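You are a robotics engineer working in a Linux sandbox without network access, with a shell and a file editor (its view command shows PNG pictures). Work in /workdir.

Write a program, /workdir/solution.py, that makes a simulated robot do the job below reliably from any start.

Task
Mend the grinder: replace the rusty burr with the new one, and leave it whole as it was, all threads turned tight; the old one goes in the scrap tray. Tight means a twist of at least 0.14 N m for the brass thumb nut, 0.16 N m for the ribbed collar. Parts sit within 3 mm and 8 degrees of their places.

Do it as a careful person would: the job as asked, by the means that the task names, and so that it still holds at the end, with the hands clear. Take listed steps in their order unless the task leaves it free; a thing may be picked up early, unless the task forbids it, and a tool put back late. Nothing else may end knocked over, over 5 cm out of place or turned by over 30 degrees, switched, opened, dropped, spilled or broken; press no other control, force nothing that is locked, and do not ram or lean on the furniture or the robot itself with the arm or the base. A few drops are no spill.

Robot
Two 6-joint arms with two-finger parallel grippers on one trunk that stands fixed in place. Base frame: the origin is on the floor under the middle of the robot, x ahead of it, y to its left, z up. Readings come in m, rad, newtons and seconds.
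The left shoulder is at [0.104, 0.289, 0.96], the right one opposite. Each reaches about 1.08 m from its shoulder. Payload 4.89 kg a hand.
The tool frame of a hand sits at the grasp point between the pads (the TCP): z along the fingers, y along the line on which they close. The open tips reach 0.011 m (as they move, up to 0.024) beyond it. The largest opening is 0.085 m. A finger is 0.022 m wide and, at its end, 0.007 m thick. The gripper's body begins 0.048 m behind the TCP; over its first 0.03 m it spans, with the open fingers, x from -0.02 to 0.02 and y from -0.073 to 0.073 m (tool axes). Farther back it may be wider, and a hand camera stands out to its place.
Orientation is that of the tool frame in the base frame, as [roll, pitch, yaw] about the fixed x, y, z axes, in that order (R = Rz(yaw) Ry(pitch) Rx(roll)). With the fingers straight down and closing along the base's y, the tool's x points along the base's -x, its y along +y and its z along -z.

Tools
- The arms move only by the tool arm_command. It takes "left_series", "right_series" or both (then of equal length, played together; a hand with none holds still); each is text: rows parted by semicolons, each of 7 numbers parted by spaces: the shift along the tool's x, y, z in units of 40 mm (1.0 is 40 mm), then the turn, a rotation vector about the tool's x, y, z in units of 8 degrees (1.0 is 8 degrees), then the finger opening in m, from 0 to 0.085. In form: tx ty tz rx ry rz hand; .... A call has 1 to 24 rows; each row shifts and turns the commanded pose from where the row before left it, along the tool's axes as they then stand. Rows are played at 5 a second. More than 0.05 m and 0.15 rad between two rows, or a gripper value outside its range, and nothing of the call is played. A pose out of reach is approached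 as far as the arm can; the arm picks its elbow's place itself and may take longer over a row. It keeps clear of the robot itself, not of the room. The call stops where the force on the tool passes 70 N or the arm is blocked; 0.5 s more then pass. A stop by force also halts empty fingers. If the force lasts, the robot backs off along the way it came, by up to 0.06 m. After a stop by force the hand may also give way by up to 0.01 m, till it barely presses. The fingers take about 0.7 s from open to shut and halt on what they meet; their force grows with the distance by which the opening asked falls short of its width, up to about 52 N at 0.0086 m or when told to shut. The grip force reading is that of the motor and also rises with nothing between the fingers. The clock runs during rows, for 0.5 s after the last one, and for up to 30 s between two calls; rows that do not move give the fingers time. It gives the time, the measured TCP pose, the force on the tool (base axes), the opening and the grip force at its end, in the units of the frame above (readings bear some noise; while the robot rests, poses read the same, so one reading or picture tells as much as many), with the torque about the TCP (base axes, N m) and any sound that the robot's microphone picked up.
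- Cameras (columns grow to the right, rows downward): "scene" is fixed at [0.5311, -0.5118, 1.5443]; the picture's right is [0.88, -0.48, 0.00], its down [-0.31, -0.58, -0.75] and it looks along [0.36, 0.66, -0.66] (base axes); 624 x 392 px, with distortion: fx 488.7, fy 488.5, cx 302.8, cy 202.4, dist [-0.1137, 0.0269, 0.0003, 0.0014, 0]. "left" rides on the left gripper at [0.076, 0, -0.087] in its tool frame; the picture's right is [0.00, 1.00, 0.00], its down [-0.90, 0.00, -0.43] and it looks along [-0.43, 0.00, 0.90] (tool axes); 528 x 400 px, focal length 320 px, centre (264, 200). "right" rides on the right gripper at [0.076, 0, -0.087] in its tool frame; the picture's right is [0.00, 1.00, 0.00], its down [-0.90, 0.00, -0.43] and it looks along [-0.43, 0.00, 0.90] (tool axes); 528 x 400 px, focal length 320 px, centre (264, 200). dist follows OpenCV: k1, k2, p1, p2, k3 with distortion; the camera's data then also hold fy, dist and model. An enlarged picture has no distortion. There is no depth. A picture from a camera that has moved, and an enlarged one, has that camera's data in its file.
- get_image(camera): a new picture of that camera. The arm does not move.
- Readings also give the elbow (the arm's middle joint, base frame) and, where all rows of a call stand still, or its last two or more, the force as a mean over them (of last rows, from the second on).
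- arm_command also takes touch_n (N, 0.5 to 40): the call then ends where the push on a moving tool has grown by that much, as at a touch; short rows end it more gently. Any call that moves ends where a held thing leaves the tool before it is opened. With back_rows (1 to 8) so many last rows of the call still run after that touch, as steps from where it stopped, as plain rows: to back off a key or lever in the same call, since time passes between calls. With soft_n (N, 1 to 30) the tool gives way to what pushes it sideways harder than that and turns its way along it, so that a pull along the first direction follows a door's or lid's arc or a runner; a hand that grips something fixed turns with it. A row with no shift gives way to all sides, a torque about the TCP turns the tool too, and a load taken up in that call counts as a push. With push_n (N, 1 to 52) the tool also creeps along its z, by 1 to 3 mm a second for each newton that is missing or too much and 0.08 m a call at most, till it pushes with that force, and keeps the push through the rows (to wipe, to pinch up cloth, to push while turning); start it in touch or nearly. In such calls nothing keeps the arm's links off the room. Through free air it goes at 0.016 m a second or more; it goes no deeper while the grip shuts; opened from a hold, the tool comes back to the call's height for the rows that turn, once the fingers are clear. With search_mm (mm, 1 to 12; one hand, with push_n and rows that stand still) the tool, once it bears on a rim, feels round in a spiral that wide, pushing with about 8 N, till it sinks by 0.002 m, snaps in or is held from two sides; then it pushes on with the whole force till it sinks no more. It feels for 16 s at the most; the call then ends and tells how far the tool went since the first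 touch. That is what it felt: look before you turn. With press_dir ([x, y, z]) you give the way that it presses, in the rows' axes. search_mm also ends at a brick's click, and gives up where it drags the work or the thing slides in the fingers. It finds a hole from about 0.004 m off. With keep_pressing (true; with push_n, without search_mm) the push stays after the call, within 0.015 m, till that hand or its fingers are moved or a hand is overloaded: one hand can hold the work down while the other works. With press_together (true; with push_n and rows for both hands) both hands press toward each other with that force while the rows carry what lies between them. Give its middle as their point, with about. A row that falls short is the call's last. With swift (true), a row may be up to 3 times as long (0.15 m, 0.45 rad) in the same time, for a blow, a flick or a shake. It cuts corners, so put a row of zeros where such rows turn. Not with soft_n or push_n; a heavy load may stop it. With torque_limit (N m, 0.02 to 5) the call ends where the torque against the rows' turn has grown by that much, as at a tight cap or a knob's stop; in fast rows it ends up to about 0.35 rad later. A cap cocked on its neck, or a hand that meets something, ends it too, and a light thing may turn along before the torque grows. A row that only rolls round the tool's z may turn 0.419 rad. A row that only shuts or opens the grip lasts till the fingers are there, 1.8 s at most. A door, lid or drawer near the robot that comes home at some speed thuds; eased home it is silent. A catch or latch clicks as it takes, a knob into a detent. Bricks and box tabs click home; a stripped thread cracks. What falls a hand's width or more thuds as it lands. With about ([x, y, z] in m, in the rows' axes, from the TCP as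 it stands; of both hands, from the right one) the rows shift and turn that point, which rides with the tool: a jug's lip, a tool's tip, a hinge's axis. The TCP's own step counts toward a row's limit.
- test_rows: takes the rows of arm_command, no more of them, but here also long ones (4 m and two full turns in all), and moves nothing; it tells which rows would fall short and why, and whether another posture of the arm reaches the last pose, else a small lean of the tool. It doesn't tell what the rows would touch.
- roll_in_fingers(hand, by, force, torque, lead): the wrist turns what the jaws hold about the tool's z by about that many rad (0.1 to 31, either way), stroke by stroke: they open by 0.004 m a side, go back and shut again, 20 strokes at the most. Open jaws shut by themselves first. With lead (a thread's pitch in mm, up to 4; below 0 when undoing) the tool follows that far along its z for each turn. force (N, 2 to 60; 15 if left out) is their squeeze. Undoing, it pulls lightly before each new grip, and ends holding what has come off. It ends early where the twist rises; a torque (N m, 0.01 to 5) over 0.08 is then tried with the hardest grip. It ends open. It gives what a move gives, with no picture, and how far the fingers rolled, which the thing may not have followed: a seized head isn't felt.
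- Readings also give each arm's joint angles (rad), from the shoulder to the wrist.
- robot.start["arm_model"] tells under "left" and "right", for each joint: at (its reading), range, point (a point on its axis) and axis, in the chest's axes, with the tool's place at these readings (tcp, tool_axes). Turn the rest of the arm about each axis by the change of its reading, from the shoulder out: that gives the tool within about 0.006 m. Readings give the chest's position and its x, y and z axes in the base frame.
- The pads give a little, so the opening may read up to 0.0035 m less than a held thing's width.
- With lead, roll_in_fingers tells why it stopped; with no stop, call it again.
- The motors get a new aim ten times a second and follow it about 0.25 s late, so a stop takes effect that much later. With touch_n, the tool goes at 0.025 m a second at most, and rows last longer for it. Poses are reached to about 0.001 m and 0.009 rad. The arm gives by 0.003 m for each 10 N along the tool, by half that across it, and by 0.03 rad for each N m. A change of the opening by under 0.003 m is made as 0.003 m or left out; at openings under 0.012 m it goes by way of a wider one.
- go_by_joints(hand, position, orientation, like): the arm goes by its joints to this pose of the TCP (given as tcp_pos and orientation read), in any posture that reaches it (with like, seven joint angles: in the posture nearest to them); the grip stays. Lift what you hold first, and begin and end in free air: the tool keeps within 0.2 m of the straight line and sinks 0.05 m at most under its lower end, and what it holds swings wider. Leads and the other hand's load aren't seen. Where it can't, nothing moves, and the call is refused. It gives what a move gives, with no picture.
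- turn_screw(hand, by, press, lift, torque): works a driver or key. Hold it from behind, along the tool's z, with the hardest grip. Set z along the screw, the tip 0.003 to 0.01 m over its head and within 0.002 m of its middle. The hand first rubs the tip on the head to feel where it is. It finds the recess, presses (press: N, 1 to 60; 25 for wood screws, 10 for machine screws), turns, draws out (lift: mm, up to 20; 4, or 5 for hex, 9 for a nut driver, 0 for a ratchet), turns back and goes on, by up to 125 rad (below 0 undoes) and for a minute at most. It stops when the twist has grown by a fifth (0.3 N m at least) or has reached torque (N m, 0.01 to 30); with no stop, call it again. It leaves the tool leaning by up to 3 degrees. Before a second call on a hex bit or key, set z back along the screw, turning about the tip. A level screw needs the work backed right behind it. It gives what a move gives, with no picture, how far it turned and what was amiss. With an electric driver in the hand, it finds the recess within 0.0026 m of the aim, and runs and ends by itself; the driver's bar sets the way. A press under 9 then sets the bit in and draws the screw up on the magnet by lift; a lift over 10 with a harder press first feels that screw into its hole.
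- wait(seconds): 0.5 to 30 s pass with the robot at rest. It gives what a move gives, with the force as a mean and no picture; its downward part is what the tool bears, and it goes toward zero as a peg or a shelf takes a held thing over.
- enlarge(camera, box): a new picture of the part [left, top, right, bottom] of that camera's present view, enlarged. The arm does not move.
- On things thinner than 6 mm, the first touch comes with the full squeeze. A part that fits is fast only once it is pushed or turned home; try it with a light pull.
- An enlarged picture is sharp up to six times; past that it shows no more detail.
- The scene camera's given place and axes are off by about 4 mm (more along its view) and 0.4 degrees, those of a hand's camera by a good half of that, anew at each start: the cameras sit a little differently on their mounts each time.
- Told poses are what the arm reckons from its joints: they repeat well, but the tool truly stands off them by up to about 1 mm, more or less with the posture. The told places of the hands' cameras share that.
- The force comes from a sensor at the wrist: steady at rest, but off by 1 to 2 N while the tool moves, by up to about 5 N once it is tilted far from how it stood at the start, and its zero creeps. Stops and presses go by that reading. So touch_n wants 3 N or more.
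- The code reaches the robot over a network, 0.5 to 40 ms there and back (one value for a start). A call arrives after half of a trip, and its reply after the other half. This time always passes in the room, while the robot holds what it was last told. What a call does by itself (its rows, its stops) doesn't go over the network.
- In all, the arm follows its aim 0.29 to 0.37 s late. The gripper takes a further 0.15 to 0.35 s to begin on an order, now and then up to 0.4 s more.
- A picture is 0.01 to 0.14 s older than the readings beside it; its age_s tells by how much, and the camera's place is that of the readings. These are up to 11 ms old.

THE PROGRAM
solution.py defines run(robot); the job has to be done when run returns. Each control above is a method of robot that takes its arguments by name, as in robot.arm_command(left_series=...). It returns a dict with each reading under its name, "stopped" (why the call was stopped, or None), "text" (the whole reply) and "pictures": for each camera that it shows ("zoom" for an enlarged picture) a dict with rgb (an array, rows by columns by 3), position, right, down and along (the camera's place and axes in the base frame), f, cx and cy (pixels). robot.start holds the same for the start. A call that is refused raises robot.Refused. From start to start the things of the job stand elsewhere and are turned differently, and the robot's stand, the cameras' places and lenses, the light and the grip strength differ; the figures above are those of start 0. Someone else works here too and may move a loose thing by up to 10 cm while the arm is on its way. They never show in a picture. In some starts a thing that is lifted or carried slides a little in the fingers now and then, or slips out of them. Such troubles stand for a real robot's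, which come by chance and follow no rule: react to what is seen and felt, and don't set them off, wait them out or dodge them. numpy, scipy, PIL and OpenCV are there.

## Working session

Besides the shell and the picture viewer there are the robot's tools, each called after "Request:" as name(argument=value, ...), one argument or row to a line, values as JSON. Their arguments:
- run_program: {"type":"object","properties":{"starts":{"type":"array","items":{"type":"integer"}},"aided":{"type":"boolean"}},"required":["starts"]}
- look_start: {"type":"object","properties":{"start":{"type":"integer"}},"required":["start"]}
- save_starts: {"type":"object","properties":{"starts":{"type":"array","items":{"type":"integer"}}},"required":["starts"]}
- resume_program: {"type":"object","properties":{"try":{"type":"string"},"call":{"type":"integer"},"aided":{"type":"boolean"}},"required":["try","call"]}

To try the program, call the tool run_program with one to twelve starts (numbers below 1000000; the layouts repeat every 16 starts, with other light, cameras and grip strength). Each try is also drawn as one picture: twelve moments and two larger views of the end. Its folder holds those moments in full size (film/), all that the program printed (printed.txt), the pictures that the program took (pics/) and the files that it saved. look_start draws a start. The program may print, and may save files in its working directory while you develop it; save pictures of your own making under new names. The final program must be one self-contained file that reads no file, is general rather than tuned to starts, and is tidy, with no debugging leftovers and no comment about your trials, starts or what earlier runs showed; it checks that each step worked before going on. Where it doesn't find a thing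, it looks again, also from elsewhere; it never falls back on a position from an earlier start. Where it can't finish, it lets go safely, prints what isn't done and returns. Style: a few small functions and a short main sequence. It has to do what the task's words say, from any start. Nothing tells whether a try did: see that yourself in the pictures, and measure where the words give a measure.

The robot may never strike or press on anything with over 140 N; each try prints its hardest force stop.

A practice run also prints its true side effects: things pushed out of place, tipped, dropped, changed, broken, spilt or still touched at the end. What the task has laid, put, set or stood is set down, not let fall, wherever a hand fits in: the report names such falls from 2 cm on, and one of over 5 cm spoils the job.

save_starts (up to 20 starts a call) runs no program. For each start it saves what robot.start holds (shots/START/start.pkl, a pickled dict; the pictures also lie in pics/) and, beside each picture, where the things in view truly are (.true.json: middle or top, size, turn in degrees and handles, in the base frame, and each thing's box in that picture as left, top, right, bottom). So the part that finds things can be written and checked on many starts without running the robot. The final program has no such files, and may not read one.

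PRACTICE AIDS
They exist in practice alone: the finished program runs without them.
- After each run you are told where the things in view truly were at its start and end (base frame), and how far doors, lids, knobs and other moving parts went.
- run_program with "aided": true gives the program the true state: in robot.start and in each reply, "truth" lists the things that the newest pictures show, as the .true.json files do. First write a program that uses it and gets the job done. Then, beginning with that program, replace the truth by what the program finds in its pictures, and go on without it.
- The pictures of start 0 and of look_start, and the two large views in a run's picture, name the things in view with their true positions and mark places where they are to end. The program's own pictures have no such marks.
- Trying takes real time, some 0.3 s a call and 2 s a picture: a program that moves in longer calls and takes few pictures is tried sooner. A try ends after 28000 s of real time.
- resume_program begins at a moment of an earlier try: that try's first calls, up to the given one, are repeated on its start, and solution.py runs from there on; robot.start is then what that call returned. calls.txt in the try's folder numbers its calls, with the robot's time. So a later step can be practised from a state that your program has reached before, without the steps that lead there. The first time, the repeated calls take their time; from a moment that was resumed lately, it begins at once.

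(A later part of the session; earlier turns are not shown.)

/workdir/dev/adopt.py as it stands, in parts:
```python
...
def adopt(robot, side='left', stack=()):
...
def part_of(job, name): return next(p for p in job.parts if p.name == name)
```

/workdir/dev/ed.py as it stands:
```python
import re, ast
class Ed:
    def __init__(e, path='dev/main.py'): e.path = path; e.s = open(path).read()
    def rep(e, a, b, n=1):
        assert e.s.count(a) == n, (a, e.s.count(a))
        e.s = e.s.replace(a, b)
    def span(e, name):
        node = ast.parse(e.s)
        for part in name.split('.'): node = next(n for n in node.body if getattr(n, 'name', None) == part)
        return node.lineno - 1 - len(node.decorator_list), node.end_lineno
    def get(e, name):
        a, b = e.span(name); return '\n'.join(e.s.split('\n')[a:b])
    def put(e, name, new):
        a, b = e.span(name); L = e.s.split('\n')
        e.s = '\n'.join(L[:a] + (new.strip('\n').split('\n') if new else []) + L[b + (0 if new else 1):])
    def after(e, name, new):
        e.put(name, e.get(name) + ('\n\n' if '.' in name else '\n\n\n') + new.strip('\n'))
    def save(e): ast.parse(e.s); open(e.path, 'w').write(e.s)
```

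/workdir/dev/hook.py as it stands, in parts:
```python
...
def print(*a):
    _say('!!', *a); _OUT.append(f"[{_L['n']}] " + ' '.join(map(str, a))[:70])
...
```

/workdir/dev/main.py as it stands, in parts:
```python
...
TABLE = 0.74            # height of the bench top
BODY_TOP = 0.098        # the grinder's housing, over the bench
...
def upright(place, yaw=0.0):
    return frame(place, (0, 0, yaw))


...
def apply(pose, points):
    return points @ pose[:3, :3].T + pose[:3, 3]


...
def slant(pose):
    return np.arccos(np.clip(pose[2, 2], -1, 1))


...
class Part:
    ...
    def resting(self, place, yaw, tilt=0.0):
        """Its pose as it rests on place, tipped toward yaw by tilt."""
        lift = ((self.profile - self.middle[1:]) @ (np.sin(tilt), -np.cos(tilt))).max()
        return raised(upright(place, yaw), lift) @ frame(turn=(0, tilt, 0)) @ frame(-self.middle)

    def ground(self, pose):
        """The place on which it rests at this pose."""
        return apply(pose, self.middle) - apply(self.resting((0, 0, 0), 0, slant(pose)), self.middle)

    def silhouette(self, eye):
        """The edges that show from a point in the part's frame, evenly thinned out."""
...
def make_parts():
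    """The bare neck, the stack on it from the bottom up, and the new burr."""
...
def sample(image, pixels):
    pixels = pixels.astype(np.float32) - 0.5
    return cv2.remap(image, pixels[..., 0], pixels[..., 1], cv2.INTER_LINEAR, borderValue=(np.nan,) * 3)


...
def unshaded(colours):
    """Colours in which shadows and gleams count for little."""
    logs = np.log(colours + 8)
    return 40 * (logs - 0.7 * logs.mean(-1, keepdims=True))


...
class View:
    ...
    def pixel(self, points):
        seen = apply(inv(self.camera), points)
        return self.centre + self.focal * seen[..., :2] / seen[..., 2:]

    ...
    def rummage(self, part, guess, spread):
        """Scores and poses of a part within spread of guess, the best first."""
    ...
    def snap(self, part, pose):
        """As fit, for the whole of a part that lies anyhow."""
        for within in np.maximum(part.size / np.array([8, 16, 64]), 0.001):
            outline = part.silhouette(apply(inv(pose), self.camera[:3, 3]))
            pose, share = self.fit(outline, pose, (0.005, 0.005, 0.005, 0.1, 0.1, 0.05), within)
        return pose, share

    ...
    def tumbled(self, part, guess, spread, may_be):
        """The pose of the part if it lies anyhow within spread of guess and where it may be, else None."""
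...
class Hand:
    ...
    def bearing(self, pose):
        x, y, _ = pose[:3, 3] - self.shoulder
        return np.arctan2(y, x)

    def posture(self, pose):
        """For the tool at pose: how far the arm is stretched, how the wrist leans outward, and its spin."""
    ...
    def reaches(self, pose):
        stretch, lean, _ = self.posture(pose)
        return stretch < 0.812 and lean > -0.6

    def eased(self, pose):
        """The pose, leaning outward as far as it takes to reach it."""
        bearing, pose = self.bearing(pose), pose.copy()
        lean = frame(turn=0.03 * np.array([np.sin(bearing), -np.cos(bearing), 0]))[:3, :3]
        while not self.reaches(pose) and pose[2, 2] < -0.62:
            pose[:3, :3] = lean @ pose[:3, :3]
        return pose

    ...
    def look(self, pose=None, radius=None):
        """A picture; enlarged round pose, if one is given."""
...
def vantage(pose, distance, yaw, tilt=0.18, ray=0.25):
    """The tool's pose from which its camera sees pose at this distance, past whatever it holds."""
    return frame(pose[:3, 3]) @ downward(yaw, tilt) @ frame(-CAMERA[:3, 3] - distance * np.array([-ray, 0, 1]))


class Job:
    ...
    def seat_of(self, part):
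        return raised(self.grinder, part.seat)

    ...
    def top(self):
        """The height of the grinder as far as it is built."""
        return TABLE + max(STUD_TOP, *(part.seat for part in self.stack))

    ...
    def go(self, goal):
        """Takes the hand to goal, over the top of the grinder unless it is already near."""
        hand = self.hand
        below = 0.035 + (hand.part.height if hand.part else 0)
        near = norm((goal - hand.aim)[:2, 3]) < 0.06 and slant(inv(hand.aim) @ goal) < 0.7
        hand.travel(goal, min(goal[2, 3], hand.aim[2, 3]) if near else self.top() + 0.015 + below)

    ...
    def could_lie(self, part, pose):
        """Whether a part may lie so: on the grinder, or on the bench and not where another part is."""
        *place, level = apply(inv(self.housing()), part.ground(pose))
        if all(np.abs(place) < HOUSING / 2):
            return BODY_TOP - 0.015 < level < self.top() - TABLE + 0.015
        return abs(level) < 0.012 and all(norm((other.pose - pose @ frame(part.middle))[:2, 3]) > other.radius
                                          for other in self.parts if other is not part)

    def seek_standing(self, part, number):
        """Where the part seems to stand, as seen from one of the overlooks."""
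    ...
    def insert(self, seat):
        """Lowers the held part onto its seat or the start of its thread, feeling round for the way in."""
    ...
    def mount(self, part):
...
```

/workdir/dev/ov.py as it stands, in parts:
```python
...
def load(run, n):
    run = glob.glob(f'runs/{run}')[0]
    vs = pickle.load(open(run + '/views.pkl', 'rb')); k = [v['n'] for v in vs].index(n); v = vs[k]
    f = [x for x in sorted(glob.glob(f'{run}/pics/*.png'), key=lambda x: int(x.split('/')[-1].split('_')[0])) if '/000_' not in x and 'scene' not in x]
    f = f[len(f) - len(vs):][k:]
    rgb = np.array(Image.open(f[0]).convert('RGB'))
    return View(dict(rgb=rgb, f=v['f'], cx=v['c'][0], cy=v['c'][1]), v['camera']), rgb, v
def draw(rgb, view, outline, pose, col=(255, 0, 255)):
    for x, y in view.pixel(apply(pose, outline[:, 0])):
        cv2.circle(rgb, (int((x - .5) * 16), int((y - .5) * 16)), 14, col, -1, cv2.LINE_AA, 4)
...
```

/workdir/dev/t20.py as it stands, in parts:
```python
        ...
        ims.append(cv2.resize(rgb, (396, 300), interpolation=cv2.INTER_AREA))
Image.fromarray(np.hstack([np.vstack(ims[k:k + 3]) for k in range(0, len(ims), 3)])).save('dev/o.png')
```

Request:
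resume_program(
  try="runs/032_start49",
  call=274,
  aided=true,
)

```text
start 49: the program ran to its end; ended at 1391 s after 356 calls; force stops 0; side effects: none; picture: runs/036_start49/film.png
truly, at the start (base frame, m): coffee grinder middle [0.848, 0.271, 0.808], turned -83.0 degrees; new burr middle [0.803, 0.032, 0.755], turned 155.0 degrees; bean hopper middle [0.853, 0.272, 0.899], turned -83.0 degrees; hopper lid middle [0.853, 0.272, 0.941], turned -83.0 degrees; ribbed collar middle [0.853, 0.272, 0.857], turned -83.0 degrees; scrap top [0.913, 0.081, 0.744], turned -109.0 degrees
truly, at the end (base frame, m): coffee grinder middle [0.848, 0.271, 0.808], turned -83.0 degrees; new burr middle [0.853, 0.272, 0.85], turned 97.0 degrees; ring burr middle [0.852, 0.272, 0.847], turned -83.0 degrees; bean hopper middle [0.666, 0.295, 0.775], turned 4.0 degrees; hopper lid middle [0.733, 0.152, 0.754], turned -14.0 degrees; brass thumb nut middle [0.853, 0.272, 0.872], turned -139.0 degrees; ribbed collar middle [0.706, 0.594, 0.758], turned -70.0 degrees; rusty burr middle [0.912, 0.081, 0.759], turned -109.0 degrees; scrap top [0.913, 0.081, 0.744], turned -109.0 degrees; yellow lead middle [0.969, 0.585, 0.742]; yellow plug middle [0.836, 0.565, 0.746], turned -90.0 degrees; yellow plug middle [0.836, 0.605, 0.746], turned -90.0 degrees; purple lead middle [0.969, 0.66, 0.742]; purple plug middle [0.836, 0.64, 0.746], turned -90.0 degrees; purple plug middle [0.836, 0.68, 0.746], turned -90.0 degrees; black plug middle [0.836, 0.714, 0.746], turned -90.0 degrees
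truly, parts that move: spares box lid flap turns from 90 (shut) to 0 (open) degrees: 0 at the start, 0 to 0 on the way, 0 at the end; spares box left lid wing turns from 90 (shut) to 0 (open) degrees: 0 at the start, 0 to 0 on the way, 0 at the end; spares box lid turns from 90 (shut) to 0 (open) degrees: 0 at the start, 0 to 0 on the way, 0 at the end
0 drops 0 slips [252] the fingers did not close on the collar | [266] the fingers did not close on the collar | [280] the fingers did not close on the collar | ... | [350] the fingers did not close on the collar | [356] STOPPED giving up on the collar
```

```bash
cd /workdir; head -90 runs/036_start49/log.txt | cut -c1-230
```

```text
[11 722s] calibrate left True [ 1.1   2.03 -5.16]
[13 724s] ===== mount new burr
[16 728s]     no new burr [762. -10. 766.] share 0.40
[18 730s]     no new burr [762. -10. 766.] share 0.45
[21 734s]     searching 0 new burr ([0.762, -0.01, 0.752], [0.736, 0.767], 'tilt', 101, 'yaw', -126.0)
[23 734s]     no new burr [920.66  77.27 770.  ] share 0.96
[36 739s]     tumbled 0.1 new burr [762.77 -12.67 751.34] tilt 100 axis -126 share 0.68
[39 745s]     tumbled 0.015 new burr [762.94 -10.   751.68] tilt 102 axis -125 share 0.78
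[39 745s] located new burr [754.47 -21.99 748.61] sl 101.8 share 0.78 vs expected [ -7.53 -11.99 -17.39] err [ 0.94 -0.   -0.32] yaw -125.3 true -126.0 tilt 101  G -83.2
[42 750s]   rescue new burr slant 102 -> 30 span 17.0 tool tilt 3 in part 105 spin -1.34
[46 761s]   took new burr tilt 3 op 0.0168 ff 48.8
[51 772s]   lower gap 7.7 F [0.0, 3.2, -0.2]
[57 781s]     tumbled 0.015 new burr [889.01 508.84 755.58] tilt 3 axis 17 share 0.72
[58 781s] located new burr [889.3  508.97 771.37] sl 0.2 share 0.76 vs expected [-8.49 12.98 -9.04] err [0.3  0.97 1.37] yaw -145.6 true 124.0 tilt 0  G -83.2
[61 788s]   took new burr tilt 0 op 0.0175 ff 48.5
[65 794s] located neck [853.75 272.15 850.62] sl 0.1 share 0.89 vs expected [0.29 0.48 1.82]  SEATED G -83.2
[69 796s]   hold new burr in tool [ 0.51 -0.   11.13] changed [0.   0.   0.38] turn 0.0 share 0.78 op 0.0175 ff 48.3
[71 800s]   lower gap 1.2 F [-0.6, -0.6, 0.9]
[72 802s]   press 3 off [-0.29  0.47  1.2 ] F [-0.4, -1.2, 3.0] 
[76 806s] located new burr [853.48 272.49 866.76] sl 0.3 share 0.92 vs expected [ 0.02 -0.14  0.56] err [0.48 0.49 1.76] yaw -173.3 true 97.0 tilt 0 SEATED G -83.0
[76 806s] ===== mount thumb nut
[79 810s]     no thumb nut [698.  43. 751.] share 0.44
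[81 812s]     no thumb nut [698.  43. 751.] share 0.44
[85 817s]     searching 0 thumb nut ([0.698, 0.043, 0.751], [0.737, 0.764], 'tilt', 90, 'yaw', 162.0)
[100 822s]     tumbled 0.1 thumb nut [698.8   41.53 750.55] tilt 90 axis 71 share 0.77
[103 828s]     tumbled 0.015 thumb nut [698.27  41.81 751.48] tilt 99 axis 68 share 0.62
[103 828s] located thumb nut [700.81  48.24 750.37] sl 99.2 share 0.62 vs expected [ 2.81  5.24 -0.63] err [ 0.27 -1.19  0.48] yaw 68.5 true 162.0 tilt 90  G -83.0
[106 832s]   rescue thumb nut slant 99 -> 28 span 20.5 tool tilt 47 in part 52 spin -1.17
[110 842s]   took thumb nut tilt 47 op 0.0204 ff 49.1
[115 852s]   lower gap -1.2 F [0.1, -0.7, 1.4]
[119 856s]     tumbled 0.015 thumb nut [873.72 502.35 747.04] tilt 0 axis -120 share 0.79
[120 856s] located thumb nut [873.25 502.17 741.03] sl 179.9 share 0.75 vs expected [ -3.74  -0.38 -15.06]   G -83.2
[124 863s]   rescue thumb nut slant 180 -> 108 span 21.0 tool tilt 15 in part 165 spin -0.27
[128 876s]   took thumb nut tilt 15 op 0.0204 ff 49.1
[133 887s]   lower gap 0.5 F [-1.1, 3.6, 0.8]
[139 896s]     tumbled 0.015 thumb nut [706.99 -32.44 750.63] tilt 91 axis -115 share 0.84
[139 896s] located thumb nut [704.01 -38.77 750.5 ] sl 91.1 share 0.84 vs expected [ 3.35  4.67 -0.02] err [ 1.99 -0.44 -0.37] yaw -115.1 true 154.0 tilt 90  G -83.2
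[143 902s]   rescue thumb nut slant 91 -> 19 span 20.5 tool tilt 39 in part 52 spin 1.31
[147 912s]   took thumb nut tilt 39 op 0.0204 ff 49.0
[152 924s]   lower gap 0.6 F [-0.2, 0.6, 0.4]
[156 928s]     tumbled 0.015 thumb nut [892.42 504.2  747.04] tilt 0 axis 95 share 0.92
[157 928s] located thumb nut [891.79 504.14 755.31] sl 0.4 share 0.91 vs expected [-2.95  3.05 -1.98] err [0.79 1.14 1.31] yaw -132.2 true -75.0 tilt 0  G -83.2
[160 935s]   took thumb nut tilt 0 op 0.0204 ff 48.9
[163 940s] located new burr [853.56 272.62 866.71] sl 0.2 share 0.93 vs expected [0.07 0.13 1.71] err [0.56 0.62 1.71] yaw -173.4 true 97.0 tilt 0 SEATED G -83.2
[166 942s]   hold thumb nut in tool [-0.26  0.   12.39] changed [0.   0.   0.06] turn 0.0 share 0.84 op 0.0204 ff 48.7
[168 945s]   lower gap 0.5 F [0.1, -0.3, 2.0]
[169 947s]   press 3 off [ 0.28 -0.38  0.45] F [0.1, -0.3, 1.5] 
[170 1013s]   roll 31 rolled 17.977 z 0.8951 F [-0.2, -0.5, 0.3] 
[171 1077s]   roll 31 rolled 15.708 z 0.8927 F [-1.0, -0.2, 0.6] 
[172 1113s]   roll 31 rolled 4.381 z 0.8927 F [-0.1, -0.2, 0.5] the twist at the wrist rose to the torque asked for
[176 1120s]   bears True [-0.01, -0.03, 0.25, 0.25] z 0.8927
[180 1124s] located thumb nut [853.43 272.17 880.62] sl 0.3 share 0.92 vs expected [-0.13 -0.44  1.62] err [0.43 0.17 1.62] yaw -83.2 true -139.0 tilt 0 SEATED G -83.2
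[180 1124s] ===== mount ring burr
[183 1127s] located ring burr [783.52 416.65 766.29] sl 0.1 share 0.92 vs expected [0.52 0.65 1.29] err [0.52 0.65 1.29] yaw 174.9 true -5.0 tilt 0  G -83.2
[186 1134s]   took ring burr tilt 0 op 0.0408 ff 48.1
[189 1138s] located thumb nut [853.45 272.16 880.73] sl 0.7 share 0.88 vs expected [ 0.03 -0.01  0.11] err [0.45 0.16 1.73] yaw -83.2 true -139.0 tilt 0 SEATED G -83.2
[193 1142s]   hold ring burr in tool [-0.24 -0.   13.31] changed [ 0.   -0.    0.05] turn 0.0 share 0.93 op 0.0408 ff 48.3
[195 1146s]   lower gap 1.5 F [-0.3, -0.2, 0.9]
[196 1148s]   press 3 off [-0.49  1.15  1.25] F [-0.9, -0.4, 3.1] 
[200 1153s] located ring burr [852.79 272.84 861.69] sl 0.7 share 0.76 vs expected [-0.18 -0.47  0.44] err [0.79 0.84 1.69] yaw 97.5 true -83.0 tilt 0 SEATED G -83.2
[200 1153s] ===== mount collar
[203 1157s]     no collar [706. 594. 777.] share 0.53
[205 1159s]     no collar [706. 594. 777.] share 0.57
[209 1164s]     searching 0 collar ([0.706, 0.594, 0.758], [0.74, 0.777], 'tilt', 180, 'yaw', -70.0)
[215 1166s]     no collar [818.39 264.04 876.4 ] share 0.42
[216 1166s]     no collar [817.59 269.64 876.4 ] share 0.47
[220 1168s]     no collar [819.99 264.04 875.  ] share 0.42
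[234 1179s]     tumbled 0.1 collar [594.95 307.59 772.75] tilt 106 axis -180 share 0.53
[237 1184s]     not tumbled collar [577.19 307.57 767.54]
[239 1186s]     not tumbled collar [577.19 307.57 767.54]
[242 1189s]     tumbled 0.1 collar [952.17 481.35 770.48] tilt 96 axis 122 share 0.59
[245 1195s]     tumbled 0.015 collar [942.47 460.76 772.81] tilt 107 axis 90 share 0.64
[245 1195s] located collar [942.47 478.48 767.49] sl 106.7 share 0.64 vs expected [ 236.47 -115.52   -9.51] err [ 236.47 -133.24   14.81] yaw 89.5 true -70.0 tilt 180  G -83.2
[248 1200s]   rescue collar slant 107 -> 35 span 56.0 tool tilt 39 in part 68 spin -1.09
[252 1209s] !! the fingers did not close on the collar
[252 1209s] RECOVER holding None [0.9425, 0.4798, 0.7786] ff 39.2
[258 1218s]     tumbled 0.015 collar [943.49 457.96 771.94] tilt 102 axis 90 share 0.61
[258 1218s] located collar [943.48 476.05 768.06] sl 102.1 share 0.61 vs expected [ 1.01 -2.43  0.57] err [ 237.49 -136.04   13.94] yaw 90.0 true -70.0 tilt 180  G -83.2
[262 1224s]   rescue collar slant 102 -> 30 span 56.0 tool tilt 42 in part 60 spin -1.06
[266 1234s] !! the fingers did not close on the collar
[266 1234s] RECOVER holding None [0.9431, 0.4779, 0.7785] ff 39.4
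[272 1242s]     tumbled 0.015 collar [943.45 457.58 771.82] tilt 102 axis 90 share 0.62
[272 1242s] located collar [943.43 475.7  768.12] sl 101.5 share 0.62 vs expected [-0.04 -0.35  0.06] err [ 237.45 -136.42   13.82] yaw 90.0 true -70.0 tilt 180  G -83.0
[276 1249s]   rescue collar slant 102 -> 30 span 56.0 tool tilt 42 in part 60 spin -1.07
[280 1259s] !! the fingers did not close on the collar
[280 1259s] RECOVER holding None [0.9429, 0.4768, 0.7788] ff 39.6
[286 1267s]     tumbled 0.015 collar [943.63 457.22 771.78] tilt 101 axis 90 share 0.61
[286 1267s] located collar [943.62 475.36 768.14] sl 101.3 share 0.61 vs expected [ 0.19 -0.34  0.02] err [ 237.63 -136.78   13.78] yaw 90.0 true -70.0 tilt 180  G -83.2
[290 1274s]   rescue collar slant 101 -> 30 span 56.0 tool tilt 41 in part 60 spin -1.07
[294 1283s] !! the fingers did not close on the collar
```

```bash
cd /workdir; cat > dev/ovt.py <<'EOF'
"""overlay tumbled fits: python3 dev/ovt.py run call ..."""
import sys; sys.path.insert(0, 'dev')
from main import *
from ov import load, draw
from PIL import Image
parts = {p.name: p for p in make_parts()}; ims = []; run = None
for a in sys.argv[1:]:
    if '_' in a: run = a; continue
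    view, rgb, v = load(run, int(a)); rgb = rgb.copy()
    if 'tumbled' in v and v['tumbled'][3] is not None:
        name, guess, spread, pose = v['tumbled']; draw(rgb, view, parts[name].silhouette(apply(inv(pose), view.camera[:3, 3])), pose)
    else:
        for name, guess, fit, share, ok in v.get('shows', [])[-1:]: draw(rgb, view, parts[name].outline, fit, (0, 255, 0) if ok else (255, 0, 0))
    rgb = cv2.resize(rgb, (480, 364), interpolation=cv2.INTER_AREA); cv2.putText(rgb, a, (5, 20), 0, 0.6, (255, 255, 0), 2); ims.append(rgb)
n = min(3, len(ims))
while len(ims) % n: ims.append(0 * ims[0])
Image.fromarray(np.vstack([np.hstack(ims[k:k + n]) for k in range(0, len(ims), n)])).save('dev/o.png')
EOF
python3 - <<'EOF'
import pickle
for v in pickle.load(open('/workdir/runs/036_start49/views.pkl','rb')):
    if 203<=v['n']<=248: print(v['n'], v['by'], v['at'] is not None and v['at'][:3,3].round(3), 'tumbled' in v)
EOF
python3 dev/ovt.py 036_start49 203 209 222 234 242 245
```

```text
203 inspect [0.706 0.594 0.777] False
205 inspect [0.706 0.594 0.777] False
209 overlook False False
210 seek_standing [ 0.785 -0.128  0.777] False
211 seek_standing [ 0.787 -0.134  0.777] False
212 seek_standing [0.69  0.562 0.777] False
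214 overlook False False
215 seek_standing [0.818 0.264 0.876] False
216 seek_standing [0.818 0.27  0.876] False
217 seek_standing [0.843 0.277 0.876] False
219 overlook False False
220 seek_standing [0.82  0.264 0.875] False
221 seek_standing [0.819 0.27  0.875] False
222 seek_standing [0.828 0.265 0.875] False
224 overlook [0.706 0.594 0.777] True
226 overlook [0.526 0.594 0.777] True
228 overlook [0.886 0.594 0.777] True
230 overlook [0.706 0.414 0.777] True
232 overlook [0.706 0.774 0.777] True
234 overlook [0.526 0.414 0.777] True
237 inspect [0.595 0.308 0.773] True
239 inspect [0.595 0.308 0.773] True
242 overlook [0.886 0.414 0.777] True
245 inspect [0.952 0.481 0.77 ] True
248 overlook False False
```

View /workdir/dev/o.png

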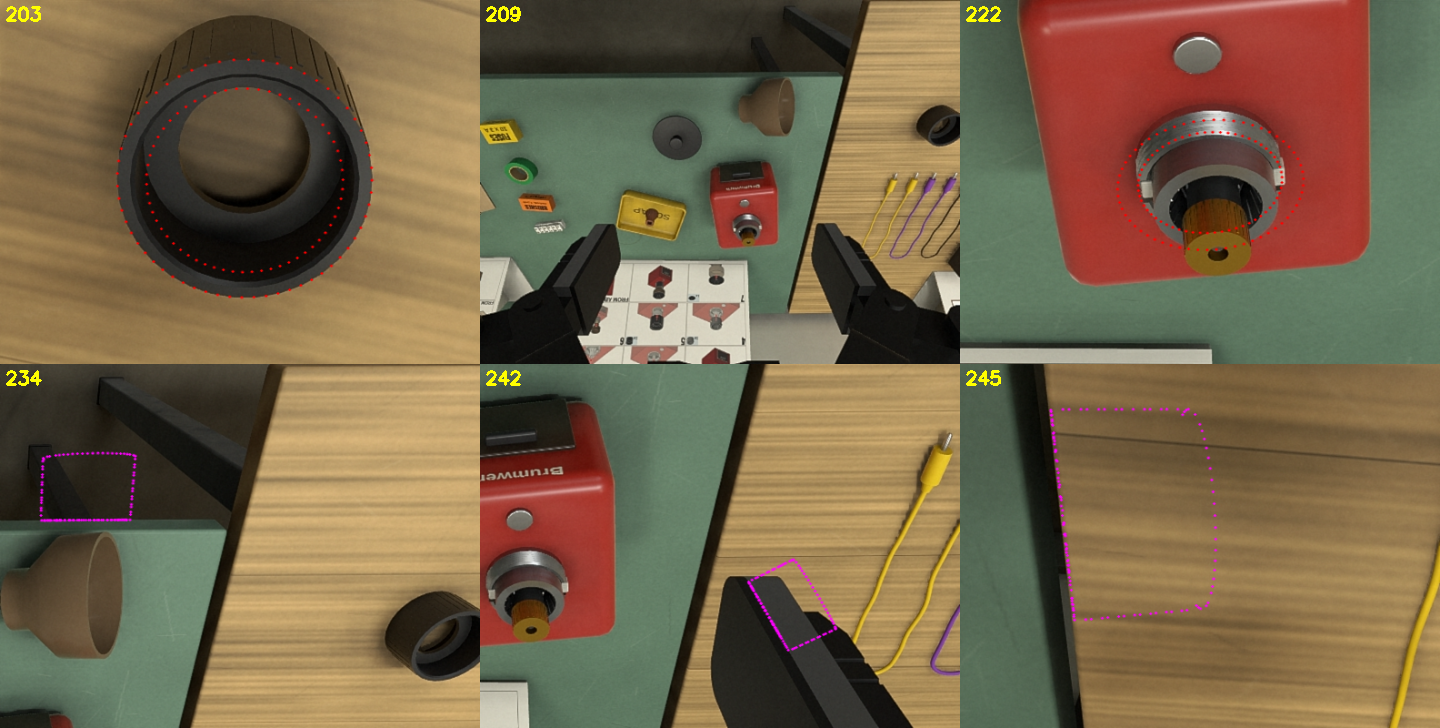

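```bash
cd /workdir; cat > dev/t22.py <<'EOF'
import sys, glob, pickle; sys.path.insert(0, 'dev')
from main import *
from ov import load
np.set_printoptions(precision=1, suppress=True)
N = {'thumb nut': 'brass thumb nut', 'collar': 'ribbed collar', 'hopper': 'bean hopper', 'lid': 'hopper lid'}
parts = {p.name: p for p in make_parts()}
def contrast(self, part, pose):
    middle = self.pixel(apply(pose, part.middle))
    rays = (self.pixel(apply(pose, part.silhouette(apply(inv(pose), self.camera[:3, 3]))[:, 0])) - middle) @ [1, 1j]
    sectors = np.round(np.angle(rays) * 12 / np.pi) % 24
    rim = np.array([max(rays[sectors == k], key=abs) for k in np.unique(sectors)])
    inner, outer = unshaded(sample(self.rgb, middle + np.multiply.outer((0.85, 1.15), np.stack([rim.real, rim.imag], -1))))
    return np.nan_to_num(norm(inner - outer, axis=1))
for run in sorted(sum((glob.glob(f'runs/{r}_*') for r in sys.argv[1:]), [])):
    try: views = pickle.load(open(run + '/views.pkl', 'rb'))
    except Exception: continue
    for v in views:
        if 'tumbled' not in v or v['tumbled'][3] is None: continue
        name, guess, spread, pose = v['tumbled']; part = parts[name]
        t = [t for t in v['truth'] if t['name'] == N.get(name, name)]
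        ok = bool(t) and norm((apply(pose, part.middle) - t[0]['centre'])[:2]) < 0.012
        view, rgb, _ = load(run[5:], v['n']); c = contrast(view, part, pose)
        print('TRUE ' if ok else 'false', run[5:], v['n'], name, spread, 'share %.2f' % view.snap(part, pose)[1], np.percentile(c, (10, 25, 40, 50, 75)))
EOF
python3 dev/t22.py 033 036 | sort | awk '{k=$1 $2 $4 $5; if (n[k]++ < 5) print}'
```

```text
TRUE  033_start2 236 new burr 0.1 share 0.72 [ 6.5  7.2  8.5 10.7 15.3]
TRUE  033_start2 238 new burr 0.015 share 0.81 [ 6.8  7.3  8.3 10.  19.4]
TRUE  033_start2 244 new burr 0.015 share 0.79 [ 6.9  7.5  8.4 10.3 18.2]
TRUE  033_start2 250 new burr 0.015 share 0.81 [ 6.7  7.1  8.7 10.1 19.5]
TRUE  033_start2 256 new burr 0.015 share 0.79 [ 7.   7.4  8.3  9.  20.4]
TRUE  036_start49 100 thumb nut 0.1 share 0.77 [16.3 22.8 31.  33.6 37.2]
TRUE  036_start49 103 thumb nut 0.015 share 0.62 [34.1 34.9 36.6 37.4 38.6]
TRUE  036_start49 139 thumb nut 0.015 share 0.84 [36.5 37.6 38.1 39.5 41.1]
TRUE  036_start49 156 thumb nut 0.015 share 0.92 [23.8 25.2 25.5 26.  26.9]
TRUE  036_start49 36 new burr 0.1 share 0.68 [3.1 4.4 5.3 5.7 6.9]
TRUE  036_start49 39 new burr 0.015 share 0.78 [ 3.7  6.6  7.3  7.9 10.7]
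TRUE  036_start49 57 new burr 0.015 share 0.72 [ 4.8  5.3  7.  11.3 16. ]
false 033_start0 90 collar 0.1 share 0.61 [ 1.1 11.  18.5 19.4 26.8]
false 033_start0 95 collar 0.015 share 0.44 [0.  0.8 2.1 3.8 7.4]
false 033_start2 191 new burr 0.1 share 0.43 [ 0.6  0.9  3.6  7.1 16.1]
false 033_start2 209 new burr 0.1 share 0.81 [14.7 18.9 20.4 21.5 24.1]
false 033_start5 118 hopper 0.1 share 0.33 [ 1.1  6.6 11.9 14.1 21.3]
false 033_start5 123 hopper 0.015 share 0.31 [0.2 0.4 0.7 0.8 9.8]
false 033_start5 153 hopper 0.1 share 0.41 [ 0.6  7.7 13.4 13.9 21.3]
false 033_start5 159 hopper 0.1 share 0.32 [ 0.2  2.4  9.3 13.3 21.2]
false 033_start5 165 hopper 0.1 share 0.32 [ 0.8  1.4  9.7 11.9 19.4]
false 033_start5 168 hopper 0.015 share 0.51 [ 0.2  6.6 12.6 13.3 30. ]
false 033_start5 190 hopper 0.1 share 0.32 [ 0.4  0.5 10.1 14.7 30.4]
false 033_start5 242 hopper 0.015 share 0.45 [ 0.   3.4 14.4 30.4 38.9]
false 033_start5 250 hopper 0.015 share 0.46 [ 1.9  6.4 17.5 33.2 38.8]
false 033_start5 263 hopper 0.015 share 0.44 [ 4.1  9.4 17.4 28.5 45.7]
false 033_start7 210 new burr 0.1 share 0.47 [ 0.   0.  14.3 19.9 21.3]
false 033_start7 218 new burr 0.1 share 0.77 [14.8 16.8 18.1 18.9 20.1]
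false 033_start7 228 new burr 0.1 share 0.62 [ 7.7 10.6 25.3 36.  40.5]
false 033_start7 231 new burr 0.015 share 0.41 [ 2.6  5.9 20.5 25.  29.1]
false 033_start7 239 new burr 0.015 share 0.40 [ 1.5 12.9 15.1 19.2 34.6]
false 036_start49 119 thumb nut 0.015 share 0.79 [23.7 24.8 25.4 25.8 27. ]
false 036_start49 234 collar 0.1 share 0.53 [ 0.7  1.1  1.6  1.8 16.3]
false 036_start49 242 collar 0.1 share 0.59 [ 0.4  0.7  2.  13.  17.8]
false 036_start49 245 collar 0.015 share 0.64 [ 0.8  2.1  2.7  3.  26.6]
false 036_start49 258 collar 0.015 share 0.61 [ 0.9  1.4  1.6  2.1 28. ]
false 036_start49 272 collar 0.015 share 0.62 [ 1.   1.3  1.8  2.3 29.2]
false 036_start49 286 collar 0.015 share 0.61 [ 0.6  1.3  1.7  1.9 27.5]
false 036_start49 300 collar 0.015 share 0.63 [ 0.9  1.2  1.7  2.8 28.5]
```

```bash
cd /workdir; cat > /tmp/e.py <<'EOF'
import sys; sys.path.insert(0, 'dev')
from ed import Ed
e = Ed()
e.after('View.is_reversed', '''
    def stands_out(self, part, pose):
        """Whether the part's contour at this pose has its colour inside and, nearly all round, another one outside."""
        middle, outline = self.pixel(apply(pose, part.middle)), part.silhouette(apply(inv(pose), self.camera[:3, 3]))
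        rays = self.pixel(apply(pose, outline[:, 0])) - middle
        sectors = np.round(np.arctan2(*rays.T) * 12 / np.pi) % 24
        rim = np.array([max(rays[sectors == sector], key=norm) for sector in np.unique(sectors)])
        inner, outer = sample(self.rgb, middle + np.multiply.outer((0.85, 1.15), rim))
        red, _, blue = np.median(np.nan_to_num(inner), axis=0)
        coloured = red > 1.4 * blue if part.brown else red < 2.2 * blue
        return coloured and np.mean(norm(unshaded(inner) - unshaded(outer), axis=1) > 3) > 0.75
''')
e.rep("""        fits = [(score * share, pose) for score, pose, share in fits if share > 0.5 and may_be(pose)]
""", """        fits = [(score * share, pose) for score, pose, share in fits
                if share > 0.5 and may_be(pose) and self.stands_out(part, pose)]
""")
e.put('Job.seek_lying', '''
    def seek_lying(self, part, turn):
        """Where the part seems to lie: patch by patch on the grinder and the bench, from where it last was."""
        hand, last = self.hand, part.ground(part.pose)
        places = [self.grinder[:3, 3] + (0, 0, level) for level in (BODY_TOP, self.top() - TABLE - 0.015)]
        places += [(last[0] + x, last[1] + y, TABLE) for x, y in itertools.product((-0.18, 0, 0.18), repeat=2)]
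        for place in sorted(places, key=lambda place: norm((place - last)[:2])):
            guess = part.resting(place, 0)
            pose = hand.eased(vantage(upright((*place[:2], TABLE)), 0.5, hand.bearing(guess) + turn))
            if hand.reaches(pose) and hand.posture(pose)[0] > 0.4:
                self.go(pose)
                yield hand.look(guess, 0.1 + part.size).tumbled(part, guess, 0.1, lambda pose: self.could_lie(part, pose))
''')
e.put('Job.sightings', '''
    def sightings(self, part):
        """Where the part may be, as the whole bench is searched from one place after another."""
        yield part.pose
        for number, turn in enumerate((0, 0.8, -0.8, 0.4)):
            yield from self.seek_standing(part, number)
            if part.fallen or part.pose is not None and number == 3:
                yield from self.seek_lying(part, turn)
''')
e.save()
EOF
python3 /tmp/e.py; cat >> dev/t22.py <<'EOF'
EOF
sed -i "s/np.percentile(c, (10, 25, 40, 50, 75)))/np.percentile(c, (10, 25, 40, 50, 75)), view.stands_out(part, pose))/" dev/t22.py; python3 dev/t22.py 033 036 | sort | awk '($1=="TRUE" && $NF=="False") || ($1=="false" && $NF=="True")'; python3 dev/t20.py
```

```text
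false 033_start5 250 hopper 0.015 share 0.46 [ 1.9  6.4 17.5 33.2 38.8] True
false 033_start5 263 hopper 0.015 share 0.44 [ 4.1  9.4 17.4 28.5 45.7] True
false 033_start5 319 hopper 0.1 share 0.52 [ 5.5  8.7 11.7 15.  22. ] True
false 033_start5 327 hopper 0.1 share 0.44 [ 0.5  5.1 10.8 17.2 24.6] True
false 033_start5 393 hopper 0.1 share 0.49 [ 2.3  8.4 15.  27.4 39.1] True
false 033_start5 396 hopper 0.015 share 0.30 [ 2.   4.5 17.1 28.4 30.7] True
false 033_start5 409 hopper 0.015 share 0.43 [ 5.5 10.7 14.  18.4 27. ] True
false 033_start5 456 hopper 0.015 share 0.43 [ 3.   6.  15.  16.4 33.2] True
false 036_start49 119 thumb nut 0.015 share 0.79 [23.7 24.8 25.4 25.8 27. ] True
thumb nut 84 share 0.96/0.86 tilt 90 axis -109 [ 1.1 -0.7 -0.5] 0.7s
thumb nut 102 share 0.78/0.69 tilt 86 axis -110 [ 0.6 -0.5 -0.1] 0.7s
thumb nut 104 share 0.87/0.76 tilt 90 axis -108 [ 1.4  0.1 -0.5] 0.7s
new burr 85 share 0.78/0.39 tilt 101 axis -126 [ 1.3 -1.1 -0.5] 0.6s
new burr 108 share 0.63/0.39 tilt 96 axis -127 [ 0.1 -0.3  0. ] 0.7s
new burr 110 share 0.71/0.54 tilt 103 axis -124 [ 0.9  0.8 -0.1] 0.7s
collar 87 None
collar 120 share 0.91/0.58 tilt 180 axis -52 [1.2 1.2 0.5] 0.8s
collar 122 share 0.91/0.61 tilt 180 axis -30 [1.3 1.3 0.6] 0.8s
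hopper 88 share 0.73/0.21 tilt 65 axis 104 [1.3 0.5 0.6] 0.7s
hopper 126 share 0.65/0.24 tilt 64 axis 104 [1.6 0.5 0.2] 0.7s
hopper 128 share 0.85/0.27 tilt 64 axis 104 [1.4 0.8 0.6] 0.7s
ring burr 86 share 0.81/0.79 tilt 0 axis 180 [1.1 0.4 0.7] 0.7s
ring burr 114 share 0.77/0.78 tilt 179 axis -32 [0.9 0.7 0.7] 0.7s
ring burr 116 share 0.84/0.80 tilt 1 axis -163 [1.4 1.  0.7] 0.7s
```

```bash
cd /workdir; sed -n 472,477p runs/036_start49/calls.txt; cat > dev/exp_right.py <<'EOF'
def _run(robot):
    job = adopt(robot)
    job.stack = [job.neck] + [part_of(job, n) for n in ('new burr', 'thumb nut', 'ring burr')]
    for p in job.stack: p.pose = job.seat_of(p)
    for p in job.parts:
        if p.name in ('collar', 'hopper'): p.fallen = True
    for name in ('collar', 'hopper', 'lid'):
        try: job.mount(part_of(job, name))
        except Mishap as m: print('STOPPED', m); break
EOF
cat dev/main.py dev/hook.py dev/adopt.py dev/exp_right.py > solution.py
```

```text
472 1150.1 s arm_command
473 1152.8 s arm_command
474 1152.8 s enlarge
475 1155.4 s arm_command
476 1156.8 s arm_command
477 1156.8 s enlarge
```

Request:
resume_program(
  try="runs/036_start49",
  call=474,
  aided=true,
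)

```text
start 49: the program ran to its end; ended at 2489 s after 249 calls; force stops 0; side effects: none; picture: runs/037_start49/film.png
truly, at the start (base frame, m): coffee grinder middle [0.848, 0.271, 0.808], turned -83.0 degrees; new burr middle [0.803, 0.032, 0.755], turned 155.0 degrees; bean hopper middle [0.853, 0.272, 0.899], turned -83.0 degrees; hopper lid middle [0.853, 0.272, 0.941], turned -83.0 degrees; ribbed collar middle [0.853, 0.272, 0.857], turned -83.0 degrees; scrap top [0.913, 0.081, 0.744], turned -109.0 degrees
truly, at the end (base frame, m): coffee grinder middle [0.847, 0.275, 0.808], turned -130.0 degrees; new burr middle [0.851, 0.272, 0.85], turned 50.0 degrees; ring burr middle [0.851, 0.272, 0.847], turned -128.0 degrees; bean hopper middle [0.666, 0.295, 0.775], turned 4.0 degrees; hopper lid middle [0.733, 0.152, 0.754], turned -14.0 degrees; brass thumb nut middle [0.851, 0.272, 0.872], turned 174.0 degrees; ribbed collar middle [0.851, 0.272, 0.858], turned 174.0 degrees; rusty burr middle [0.912, 0.081, 0.759], turned -109.0 degrees; scrap top [0.913, 0.081, 0.744], turned -109.0 degrees; scrap tray middle [0.913, 0.081, 0.751], turned -109.0 degrees; yellow plug middle [0.836, 0.565, 0.746], turned -90.0 degrees; grinder leaflet middle [1.165, 0.08, 0.873], turned -91.0 degrees; yellow lead middle [0.969, 0.585, 0.742]; yellow plug middle [0.836, 0.605, 0.746], turned -90.0 degrees; purple plug middle [0.836, 0.64, 0.746], turned -90.0 degrees
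truly, parts that move: spares box lid flap turns from 90 (shut) to 0 (open) degrees: 0 at the start, 0 to 0 on the way, 0 at the end; spares box left lid wing turns from 90 (shut) to 0 (open) degrees: 0 at the start, 0 to 0 on the way, 0 at the end
0 drops 0 slips [90] something is in the way of the collar | [99] something is in the way of the collar | [108] something is in the way of the collar | [249] STOPPED giving up on the collar
```

```bash
cd /workdir; head -90 runs/037_start49/log.txt | cut -c1-230
```

```text
[10 1162s] calibrate left True [ 1.44  1.99 -5.86]
[12 1164s] ===== mount collar
[15 1169s]     no collar [706. 594. 777.] share 0.53
[17 1171s]     no collar [706. 594. 777.] share 0.58
[20 1175s]     searching 0 collar ([0.706, 0.594, 0.758], [0.74, 0.777], 'tilt', 180, 'yaw', -70.0)
[27 1177s]     no collar [824.66 270.87 876.4 ] share 0.50
[31 1179s]     no collar [819.86 263.67 875.  ] share 0.41
[33 1179s]     no collar [829.46 265.27 875.  ] share 0.50
[35 1182s]     tumbled 0.1 collar [705.5  594.09 760.95] tilt 175 axis 16 share 0.52
[38 1187s]     tumbled 0.015 collar [706.87 595.34 758.62] tilt 180 axis -48 share 0.89
[38 1187s] located collar [706.93 595.28 740.12] sl 179.8 share 0.89 vs expected [  0.93   1.28 -36.88] err [0.87 1.34 0.62] yaw -171.9 true -70.0 tilt 180  G -83.0
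[41 1192s]   rescue collar slant 180 -> 108 span 57.4 tool tilt 37 in part 142 spin -0.06
[45 1206s]   took collar tilt 37 op 0.0576 ff 48.7
[50 1217s]   lower gap 1.2 F [-1.1, 2.1, 0.9]
[56 1225s]     tumbled 0.015 collar [768.77  19.4  768.78] tilt 90 axis -150 share 0.75
[56 1225s] located collar [752.77  10.12 768.86] sl 89.7 share 0.75 vs expected [14.99 -1.47  0.39] err [ 1.77 -0.6  -0.22] yaw -149.9 true -60.0 tilt 90  G -83.0
[60 1230s]   rescue collar slant 90 -> 18 span 56.0 tool tilt 15 in part 75 spin -0.94
[64 1240s]   took collar tilt 15 op 0.0572 ff 47.8
[69 1251s]   lower gap 0.2 F [-0.7, 4.3, -0.4]
[75 1259s]     tumbled 0.015 collar [766.2  527.71 770.35] tilt 30 axis -177 share 0.48
[75 1259s] located collar [756.98 527.31 786.38] sl 29.9 share 0.48 vs expected [-7.37 10.65  2.09] err [-9.02 -1.69  9.38] yaw -169.2 true -6.0 tilt 0  G -83.2
[79 1265s]   rescue collar slant 30 -> 0 span 56.0 tool tilt 30 in part 0 spin -0.11
[83 1275s]   took collar tilt 30 op 0.0588 ff 48.1
[88 1284s]   hold collar in tool [ 0.55 -0.   -4.2 ] changed [0. 0. 0.] turn 0.0 share 0.29 op 0.058 ff 46.3
[90 1286s]   lower gap 23.9 F [-1.1, 0.2, 1.3]
[90 1286s] !! something is in the way of the collar
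[90 1286s] RECOVER holding collar [0.7757, 0.0312, 0.7967] ff 45.8
[97 1298s]   hold collar in tool [ 0.55 -0.   -4.2 ] changed [0. 0. 0.] turn 0.0 share 0.29 op 0.058 ff 45.7
[99 1300s]   lower gap 22.7 F [-0.6, -0.1, 0.3]
[99 1300s] !! something is in the way of the collar
[106 1311s]   hold collar in tool [ 0.55 -0.   -4.2 ] changed [0. 0. 0.] turn 0.0 share 0.29 op 0.058 ff 44.4
[108 1314s]   lower gap 20.2 F [-0.4, -0.3, -0.2]
[108 1314s] !! something is in the way of the collar
[115 1325s]   hold collar in tool [ 0.55 -0.   -4.2 ] changed [ 0.   -0.   10.67] turn 0.0 share 0.33 op 0.0572 ff 41.8
[117 1328s]   lower gap 5.8 F [-0.6, -0.1, -0.3]
[121 1332s] located collar [770.16  33.29 780.34] sl 0.2 share 0.80 vs expected [-2.79  1.97 -2.49] err [0.16 0.29 3.34] yaw 156.5 true -39.0 tilt 0  G -82.8
[124 1338s]   took collar tilt 0 op 0.058 ff 47.6
[127 1343s] located ring burr [852.35 272.99 862.16] sl 0.5 share 0.79 vs expected [-1.11  1.32  2.16] err [0.35 0.99 2.16] yaw 97.1 true -83.0 tilt 0  G -82.8
[130 1346s]   hold collar in tool [ 0.24 -0.   -3.84] changed [0.   0.   1.34] turn 0.0 share 0.91 op 0.058 ff 48.3
[132 1349s]   lower gap 4.5 F [-0.9, -0.7, 0.3]
[133 1354s]   STOP stopped in row 6 (left hand): it sank and bears again, or is held from two sides; the commanded pose is now the measured one
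[133 1354s]   press 8 off [-0.52  0.41  1.2 ] F [1.0, -0.5, 0.9] it sank and bears again, or is held from two sides; the commanded pose
[134 1356s]   press 3 off [-0.42  0.41  1.2 ] F [-0.3, -0.2, 3.0] 
[135 1415s]   roll 31 rolled 15.359 z 0.8773 F [-0.8, -0.2, 0.5] 
[136 1451s]   roll 31 rolled 3.159 z 0.8766 F [-0.5, -0.3, 0.5] the twist at the wrist rose to the torque asked for
[140 1459s]   bears True [0.01, 0.0, 0.31, 0.3] z 0.8768
[144 1463s] located collar [852.61 272.28 879.24] sl 0.1 share 0.97 vs expected [-0.84  0.61  2.84] err [-0.39  0.28  3.24] yaw -82.8 true -5.0 tilt 0  G -82.8
[147 1489s]   roll 0.6 rolled 0.314 z 0.8751 F [-0.8, -0.5, 0.1] it turns too hard, or the strokes slip, at about 1.24 N m
[148 1564s]   roll -31 rolled -15.708 z 0.8805 F [-0.5, -0.6, 0.4] 
[149 1584s]   roll -31 rolled -3.142 z 0.8862 F [-0.6, -0.5, -0.2] it has come off its thread and is still held
[151 1586s]   took collar tilt 1 op 0.056 ff 48.0
[154 1593s] located ring burr [852.25 272.75 862.02] sl 0.5 share 0.81 vs expected [-0.1  -0.23 -0.14] err [0.25 0.75 2.02] yaw 79.7 true -100.0 tilt 0  G -82.8
[157 1596s]   hold collar in tool [-0. -0. -4.] changed [0.   0.   2.87] turn 0.0 share 0.82 op 0.056 ff 47.9
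[159 1600s]   lower gap 1.2 F [-4.1, 1.2, 1.3]
[160 1602s]   press 3 off [-0.35  0.82  1.23] F [-2.3, 2.5, 2.7] 
[161 1671s]   roll 31 rolled 18.151 z 0.8784 F [-0.6, -0.2, -0.2] 
[162 1694s]   roll 31 rolled 0.314 z 0.8784 F [-1.0, -0.5, 0.1] the twist at the wrist rose to the torque asked for
[166 1702s]   bears True [0.0, -0.01, 0.29, 0.29] z 0.8785
[170 1706s] located collar [852.07 272.6  878.98] sl 0.1 share 0.96 vs expected [-1.39  0.93  2.58] err [-0.93  0.6   2.98] yaw -82.8 true 177.0 tilt 0  G -82.8
[173 1732s]   roll 0.6 rolled 0.244 z 0.8754 F [-0.2, -0.1, 0.0] it turns too hard, or the strokes slip, at about 1.14 N m
[174 1806s]   roll -31 rolled -15.359 z 0.8801 F [-0.7, 0.2, 0.2] 
[175 1841s]   roll -31 rolled -6.283 z 0.8866 F [-0.7, -0.5, -0.1] it has come off its thread and is still held
[177 1844s]   took collar tilt 0 op 0.056 ff 48.7
[180 1850s] located ring burr [852.14 272.19 861.94] sl 0.1 share 0.83 vs expected [-0.11 -0.57 -0.08] err [0.14 0.19 1.94] yaw -107.3 true -107.0 tilt 0 SEATED G -82.8
[183 1853s]   hold collar in tool [-0. -0. -4.] changed [0.   0.   4.13] turn 0.0 share 0.62 op 0.056 ff 48.2
[185 1856s]   lower gap 5.4 F [-0.1, -0.3, 0.3]
[186 1862s]   STOP stopped in row 6 (left hand): it sank and bears again, or is held from two sides; the commanded pose is now the measured one
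[186 1862s]   press 8 off [ 0.86  0.22 -0.33] F [1.0, -0.4, 0.8] it sank and bears again, or is held from two sides; the commanded pose
[187 1864s]   press 3 off [ 0.96  0.22 -0.33] F [-0.8, -0.4, 2.7] 
[188 1934s]   roll 31 rolled 18.151 z 0.8774 F [-0.8, -0.5, 0.4] 
[189 1958s]   roll 31 rolled 0.489 z 0.8779 F [-1.1, -0.4, 0.1] the twist at the wrist rose to the torque asked for
[193 1965s]   bears True [-0.01, -0.01, 0.31, 0.31] z 0.8779
[197 1970s] located collar [851.83 272.57 879.08] sl 0.2 share 0.94 vs expected [-0.31  0.38  2.68] err [-0.17  0.57  3.08] yaw -82.8 true 175.0 tilt 0  G -82.8
[200 1997s]   roll 0.6 rolled 0.244 z 0.8755 F [-0.9, -0.1, 0.2] it turns too hard, or the strokes slip, at about 1.17 N m
[201 2072s]   roll -31 rolled -15.359 z 0.8802 F [-0.8, -0.8, 0.1] 
[202 2106s]   roll -31 rolled -6.283 z 0.8869 F [-0.6, -0.5, -0.1] it has come off its thread and is still held
[204 2110s]   took collar tilt 0 op 0.056 ff 48.7
[207 2116s] located ring burr [851.25 271.72 862.11] sl 0.4 share 0.81 vs expected [-0.89 -0.46  0.18] err [0.25 0.72 2.11] yaw -115.3 true -115.0 tilt 0  G -82.8
[210 2118s]   hold collar in tool [-0. -0. -4.] changed [0.   0.   3.96] turn 0.0 share 0.75 op 0.056 ff 48.3
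[212 2122s]   lower gap 0.2 F [-1.6, -0.8, 0.6]
[213 2124s]   press 3 off [ 0.16 -0.29  0.24] F [-0.9, -1.0, 3.0] 
[214 2194s]   roll 31 rolled 18.151 z 0.8792 F [-0.1, -0.9, 0.2] 
[215 2218s]   roll 31 rolled 0.489 z 0.8794 F [-0.6, -0.3, -0.2] the twist at the wrist rose to the torque asked for
[219 2225s]   bears True [0.02, 0.03, 0.33, 0.31] z 0.8795
[223 2230s] located collar [851.11 272.27 878.99] sl 0.1 share 0.93 vs expected [-1.03  0.08  2.59] err [0.11 1.27 2.99] yaw -82.8 true 172.0 tilt 0  G -82.8
[226 2257s]   roll 0.6 rolled 0.157 z 0.8748 F [-0.7, -0.4, 0.1] it turns too hard, or the strokes slip, at about 1.25 N m
[227 2332s]   roll -31 rolled -15.533 z 0.8798 F [-0.2, -0.6, 0.1] 
[228 2367s]   roll -31 rolled -6.283 z 0.8861 F [-0.8, -0.1, -0.2] it has come off its thread and is still held
[230 2370s]   took collar tilt 0 op 0.056 ff 48.5
[233 2377s] located ring burr [850.23 272.43 862.31] sl 0.7 share 0.76 vs expected [-1.01  0.71  0.19] err [0.23 0.43 2.31] yaw -128.3 true -128.0 tilt 0  G -82.8
```

```bash
cd /workdir; grep calibrate runs/026_start49/log.txt; python3 dev/ovt.py 037_start49 56 75 88; python3 - <<'EOF'
import sys, pickle; sys.path.insert(0, 'dev')
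from main import *
from ov import load, draw
np.set_printoptions(precision=2, suppress=True)
parts = {p.name: p for p in make_parts()}
view, rgb, v = load('037_start49', 75); p = parts['collar']; name, g, spread, _ = v['tumbled']
print([t for t in v['truth'] if 'collar' in t['name']], apply(g, p.middle), np.degrees(slant(g)), p.ground(g))
for s, pose in view.rummage(p, g, 0.015)[:12]:
    q, sh = view.snap(p, pose); print('%.2f %.2f' % (s, sh), np.degrees([slant(pose), slant(q)]), apply(q, p.middle)*1e3, p.ground(q)[2], view.stands_out(p, q))
EOF
```

```text
[3 5s] calibrate left True [ 1.11  1.96 -5.1 ]
[{'name': 'ribbed collar', 'centre': [0.766, 0.529, 0.758], 'size': [0.056, 0.056, 0.037], 'yaw': -6.0, 'tilt': 0, 'foot_top_z': [0.74, 0.777]}] [0.76 0.52 0.77] 18.50652784060127 [0.76 0.52 0.74]
3.82 0.54 [180.   179.92] [765.34 529.39 761.26] 0.7427200248365763 True
3.82 0.54 [180.   179.92] [765.34 529.39 761.26] 0.742719320091697 True
3.58 0.51 [20.   29.92] [766.78 527.88 768.95] 0.7385961126412635 True
3.50 0.40 [40.   31.87] [765.61 530.15 769.59] 0.7387274649606856 True
3.49 0.41 [0.  5.4] [765.95 530.54 759.98] 0.7388626616775654 True
3.49 0.41 [0.  5.4] [765.95 530.54 759.98] 0.738862473585494 True
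3.45 0.38 [40.   35.49] [763.83 528.81 771.19] 0.739462529219687 True
3.43 0.50 [20.   29.82] [766.91 527.94 768.67] 0.7383517922807808 True
2.60 0.42 [63.   59.58] [773.1  530.7  774.31] 0.7401892493350258 True
2.55 0.42 [63.   59.94] [774.57 531.9  768.4 ] 0.7342927272409825 False
2.17 0.31 [90.   92.97] [763.77 528.29 772.17] 0.7425538132263841 True
2.10 0.29 [90.   91.98] [759.18 524.57 769.64] 0.740314302550787 True
```

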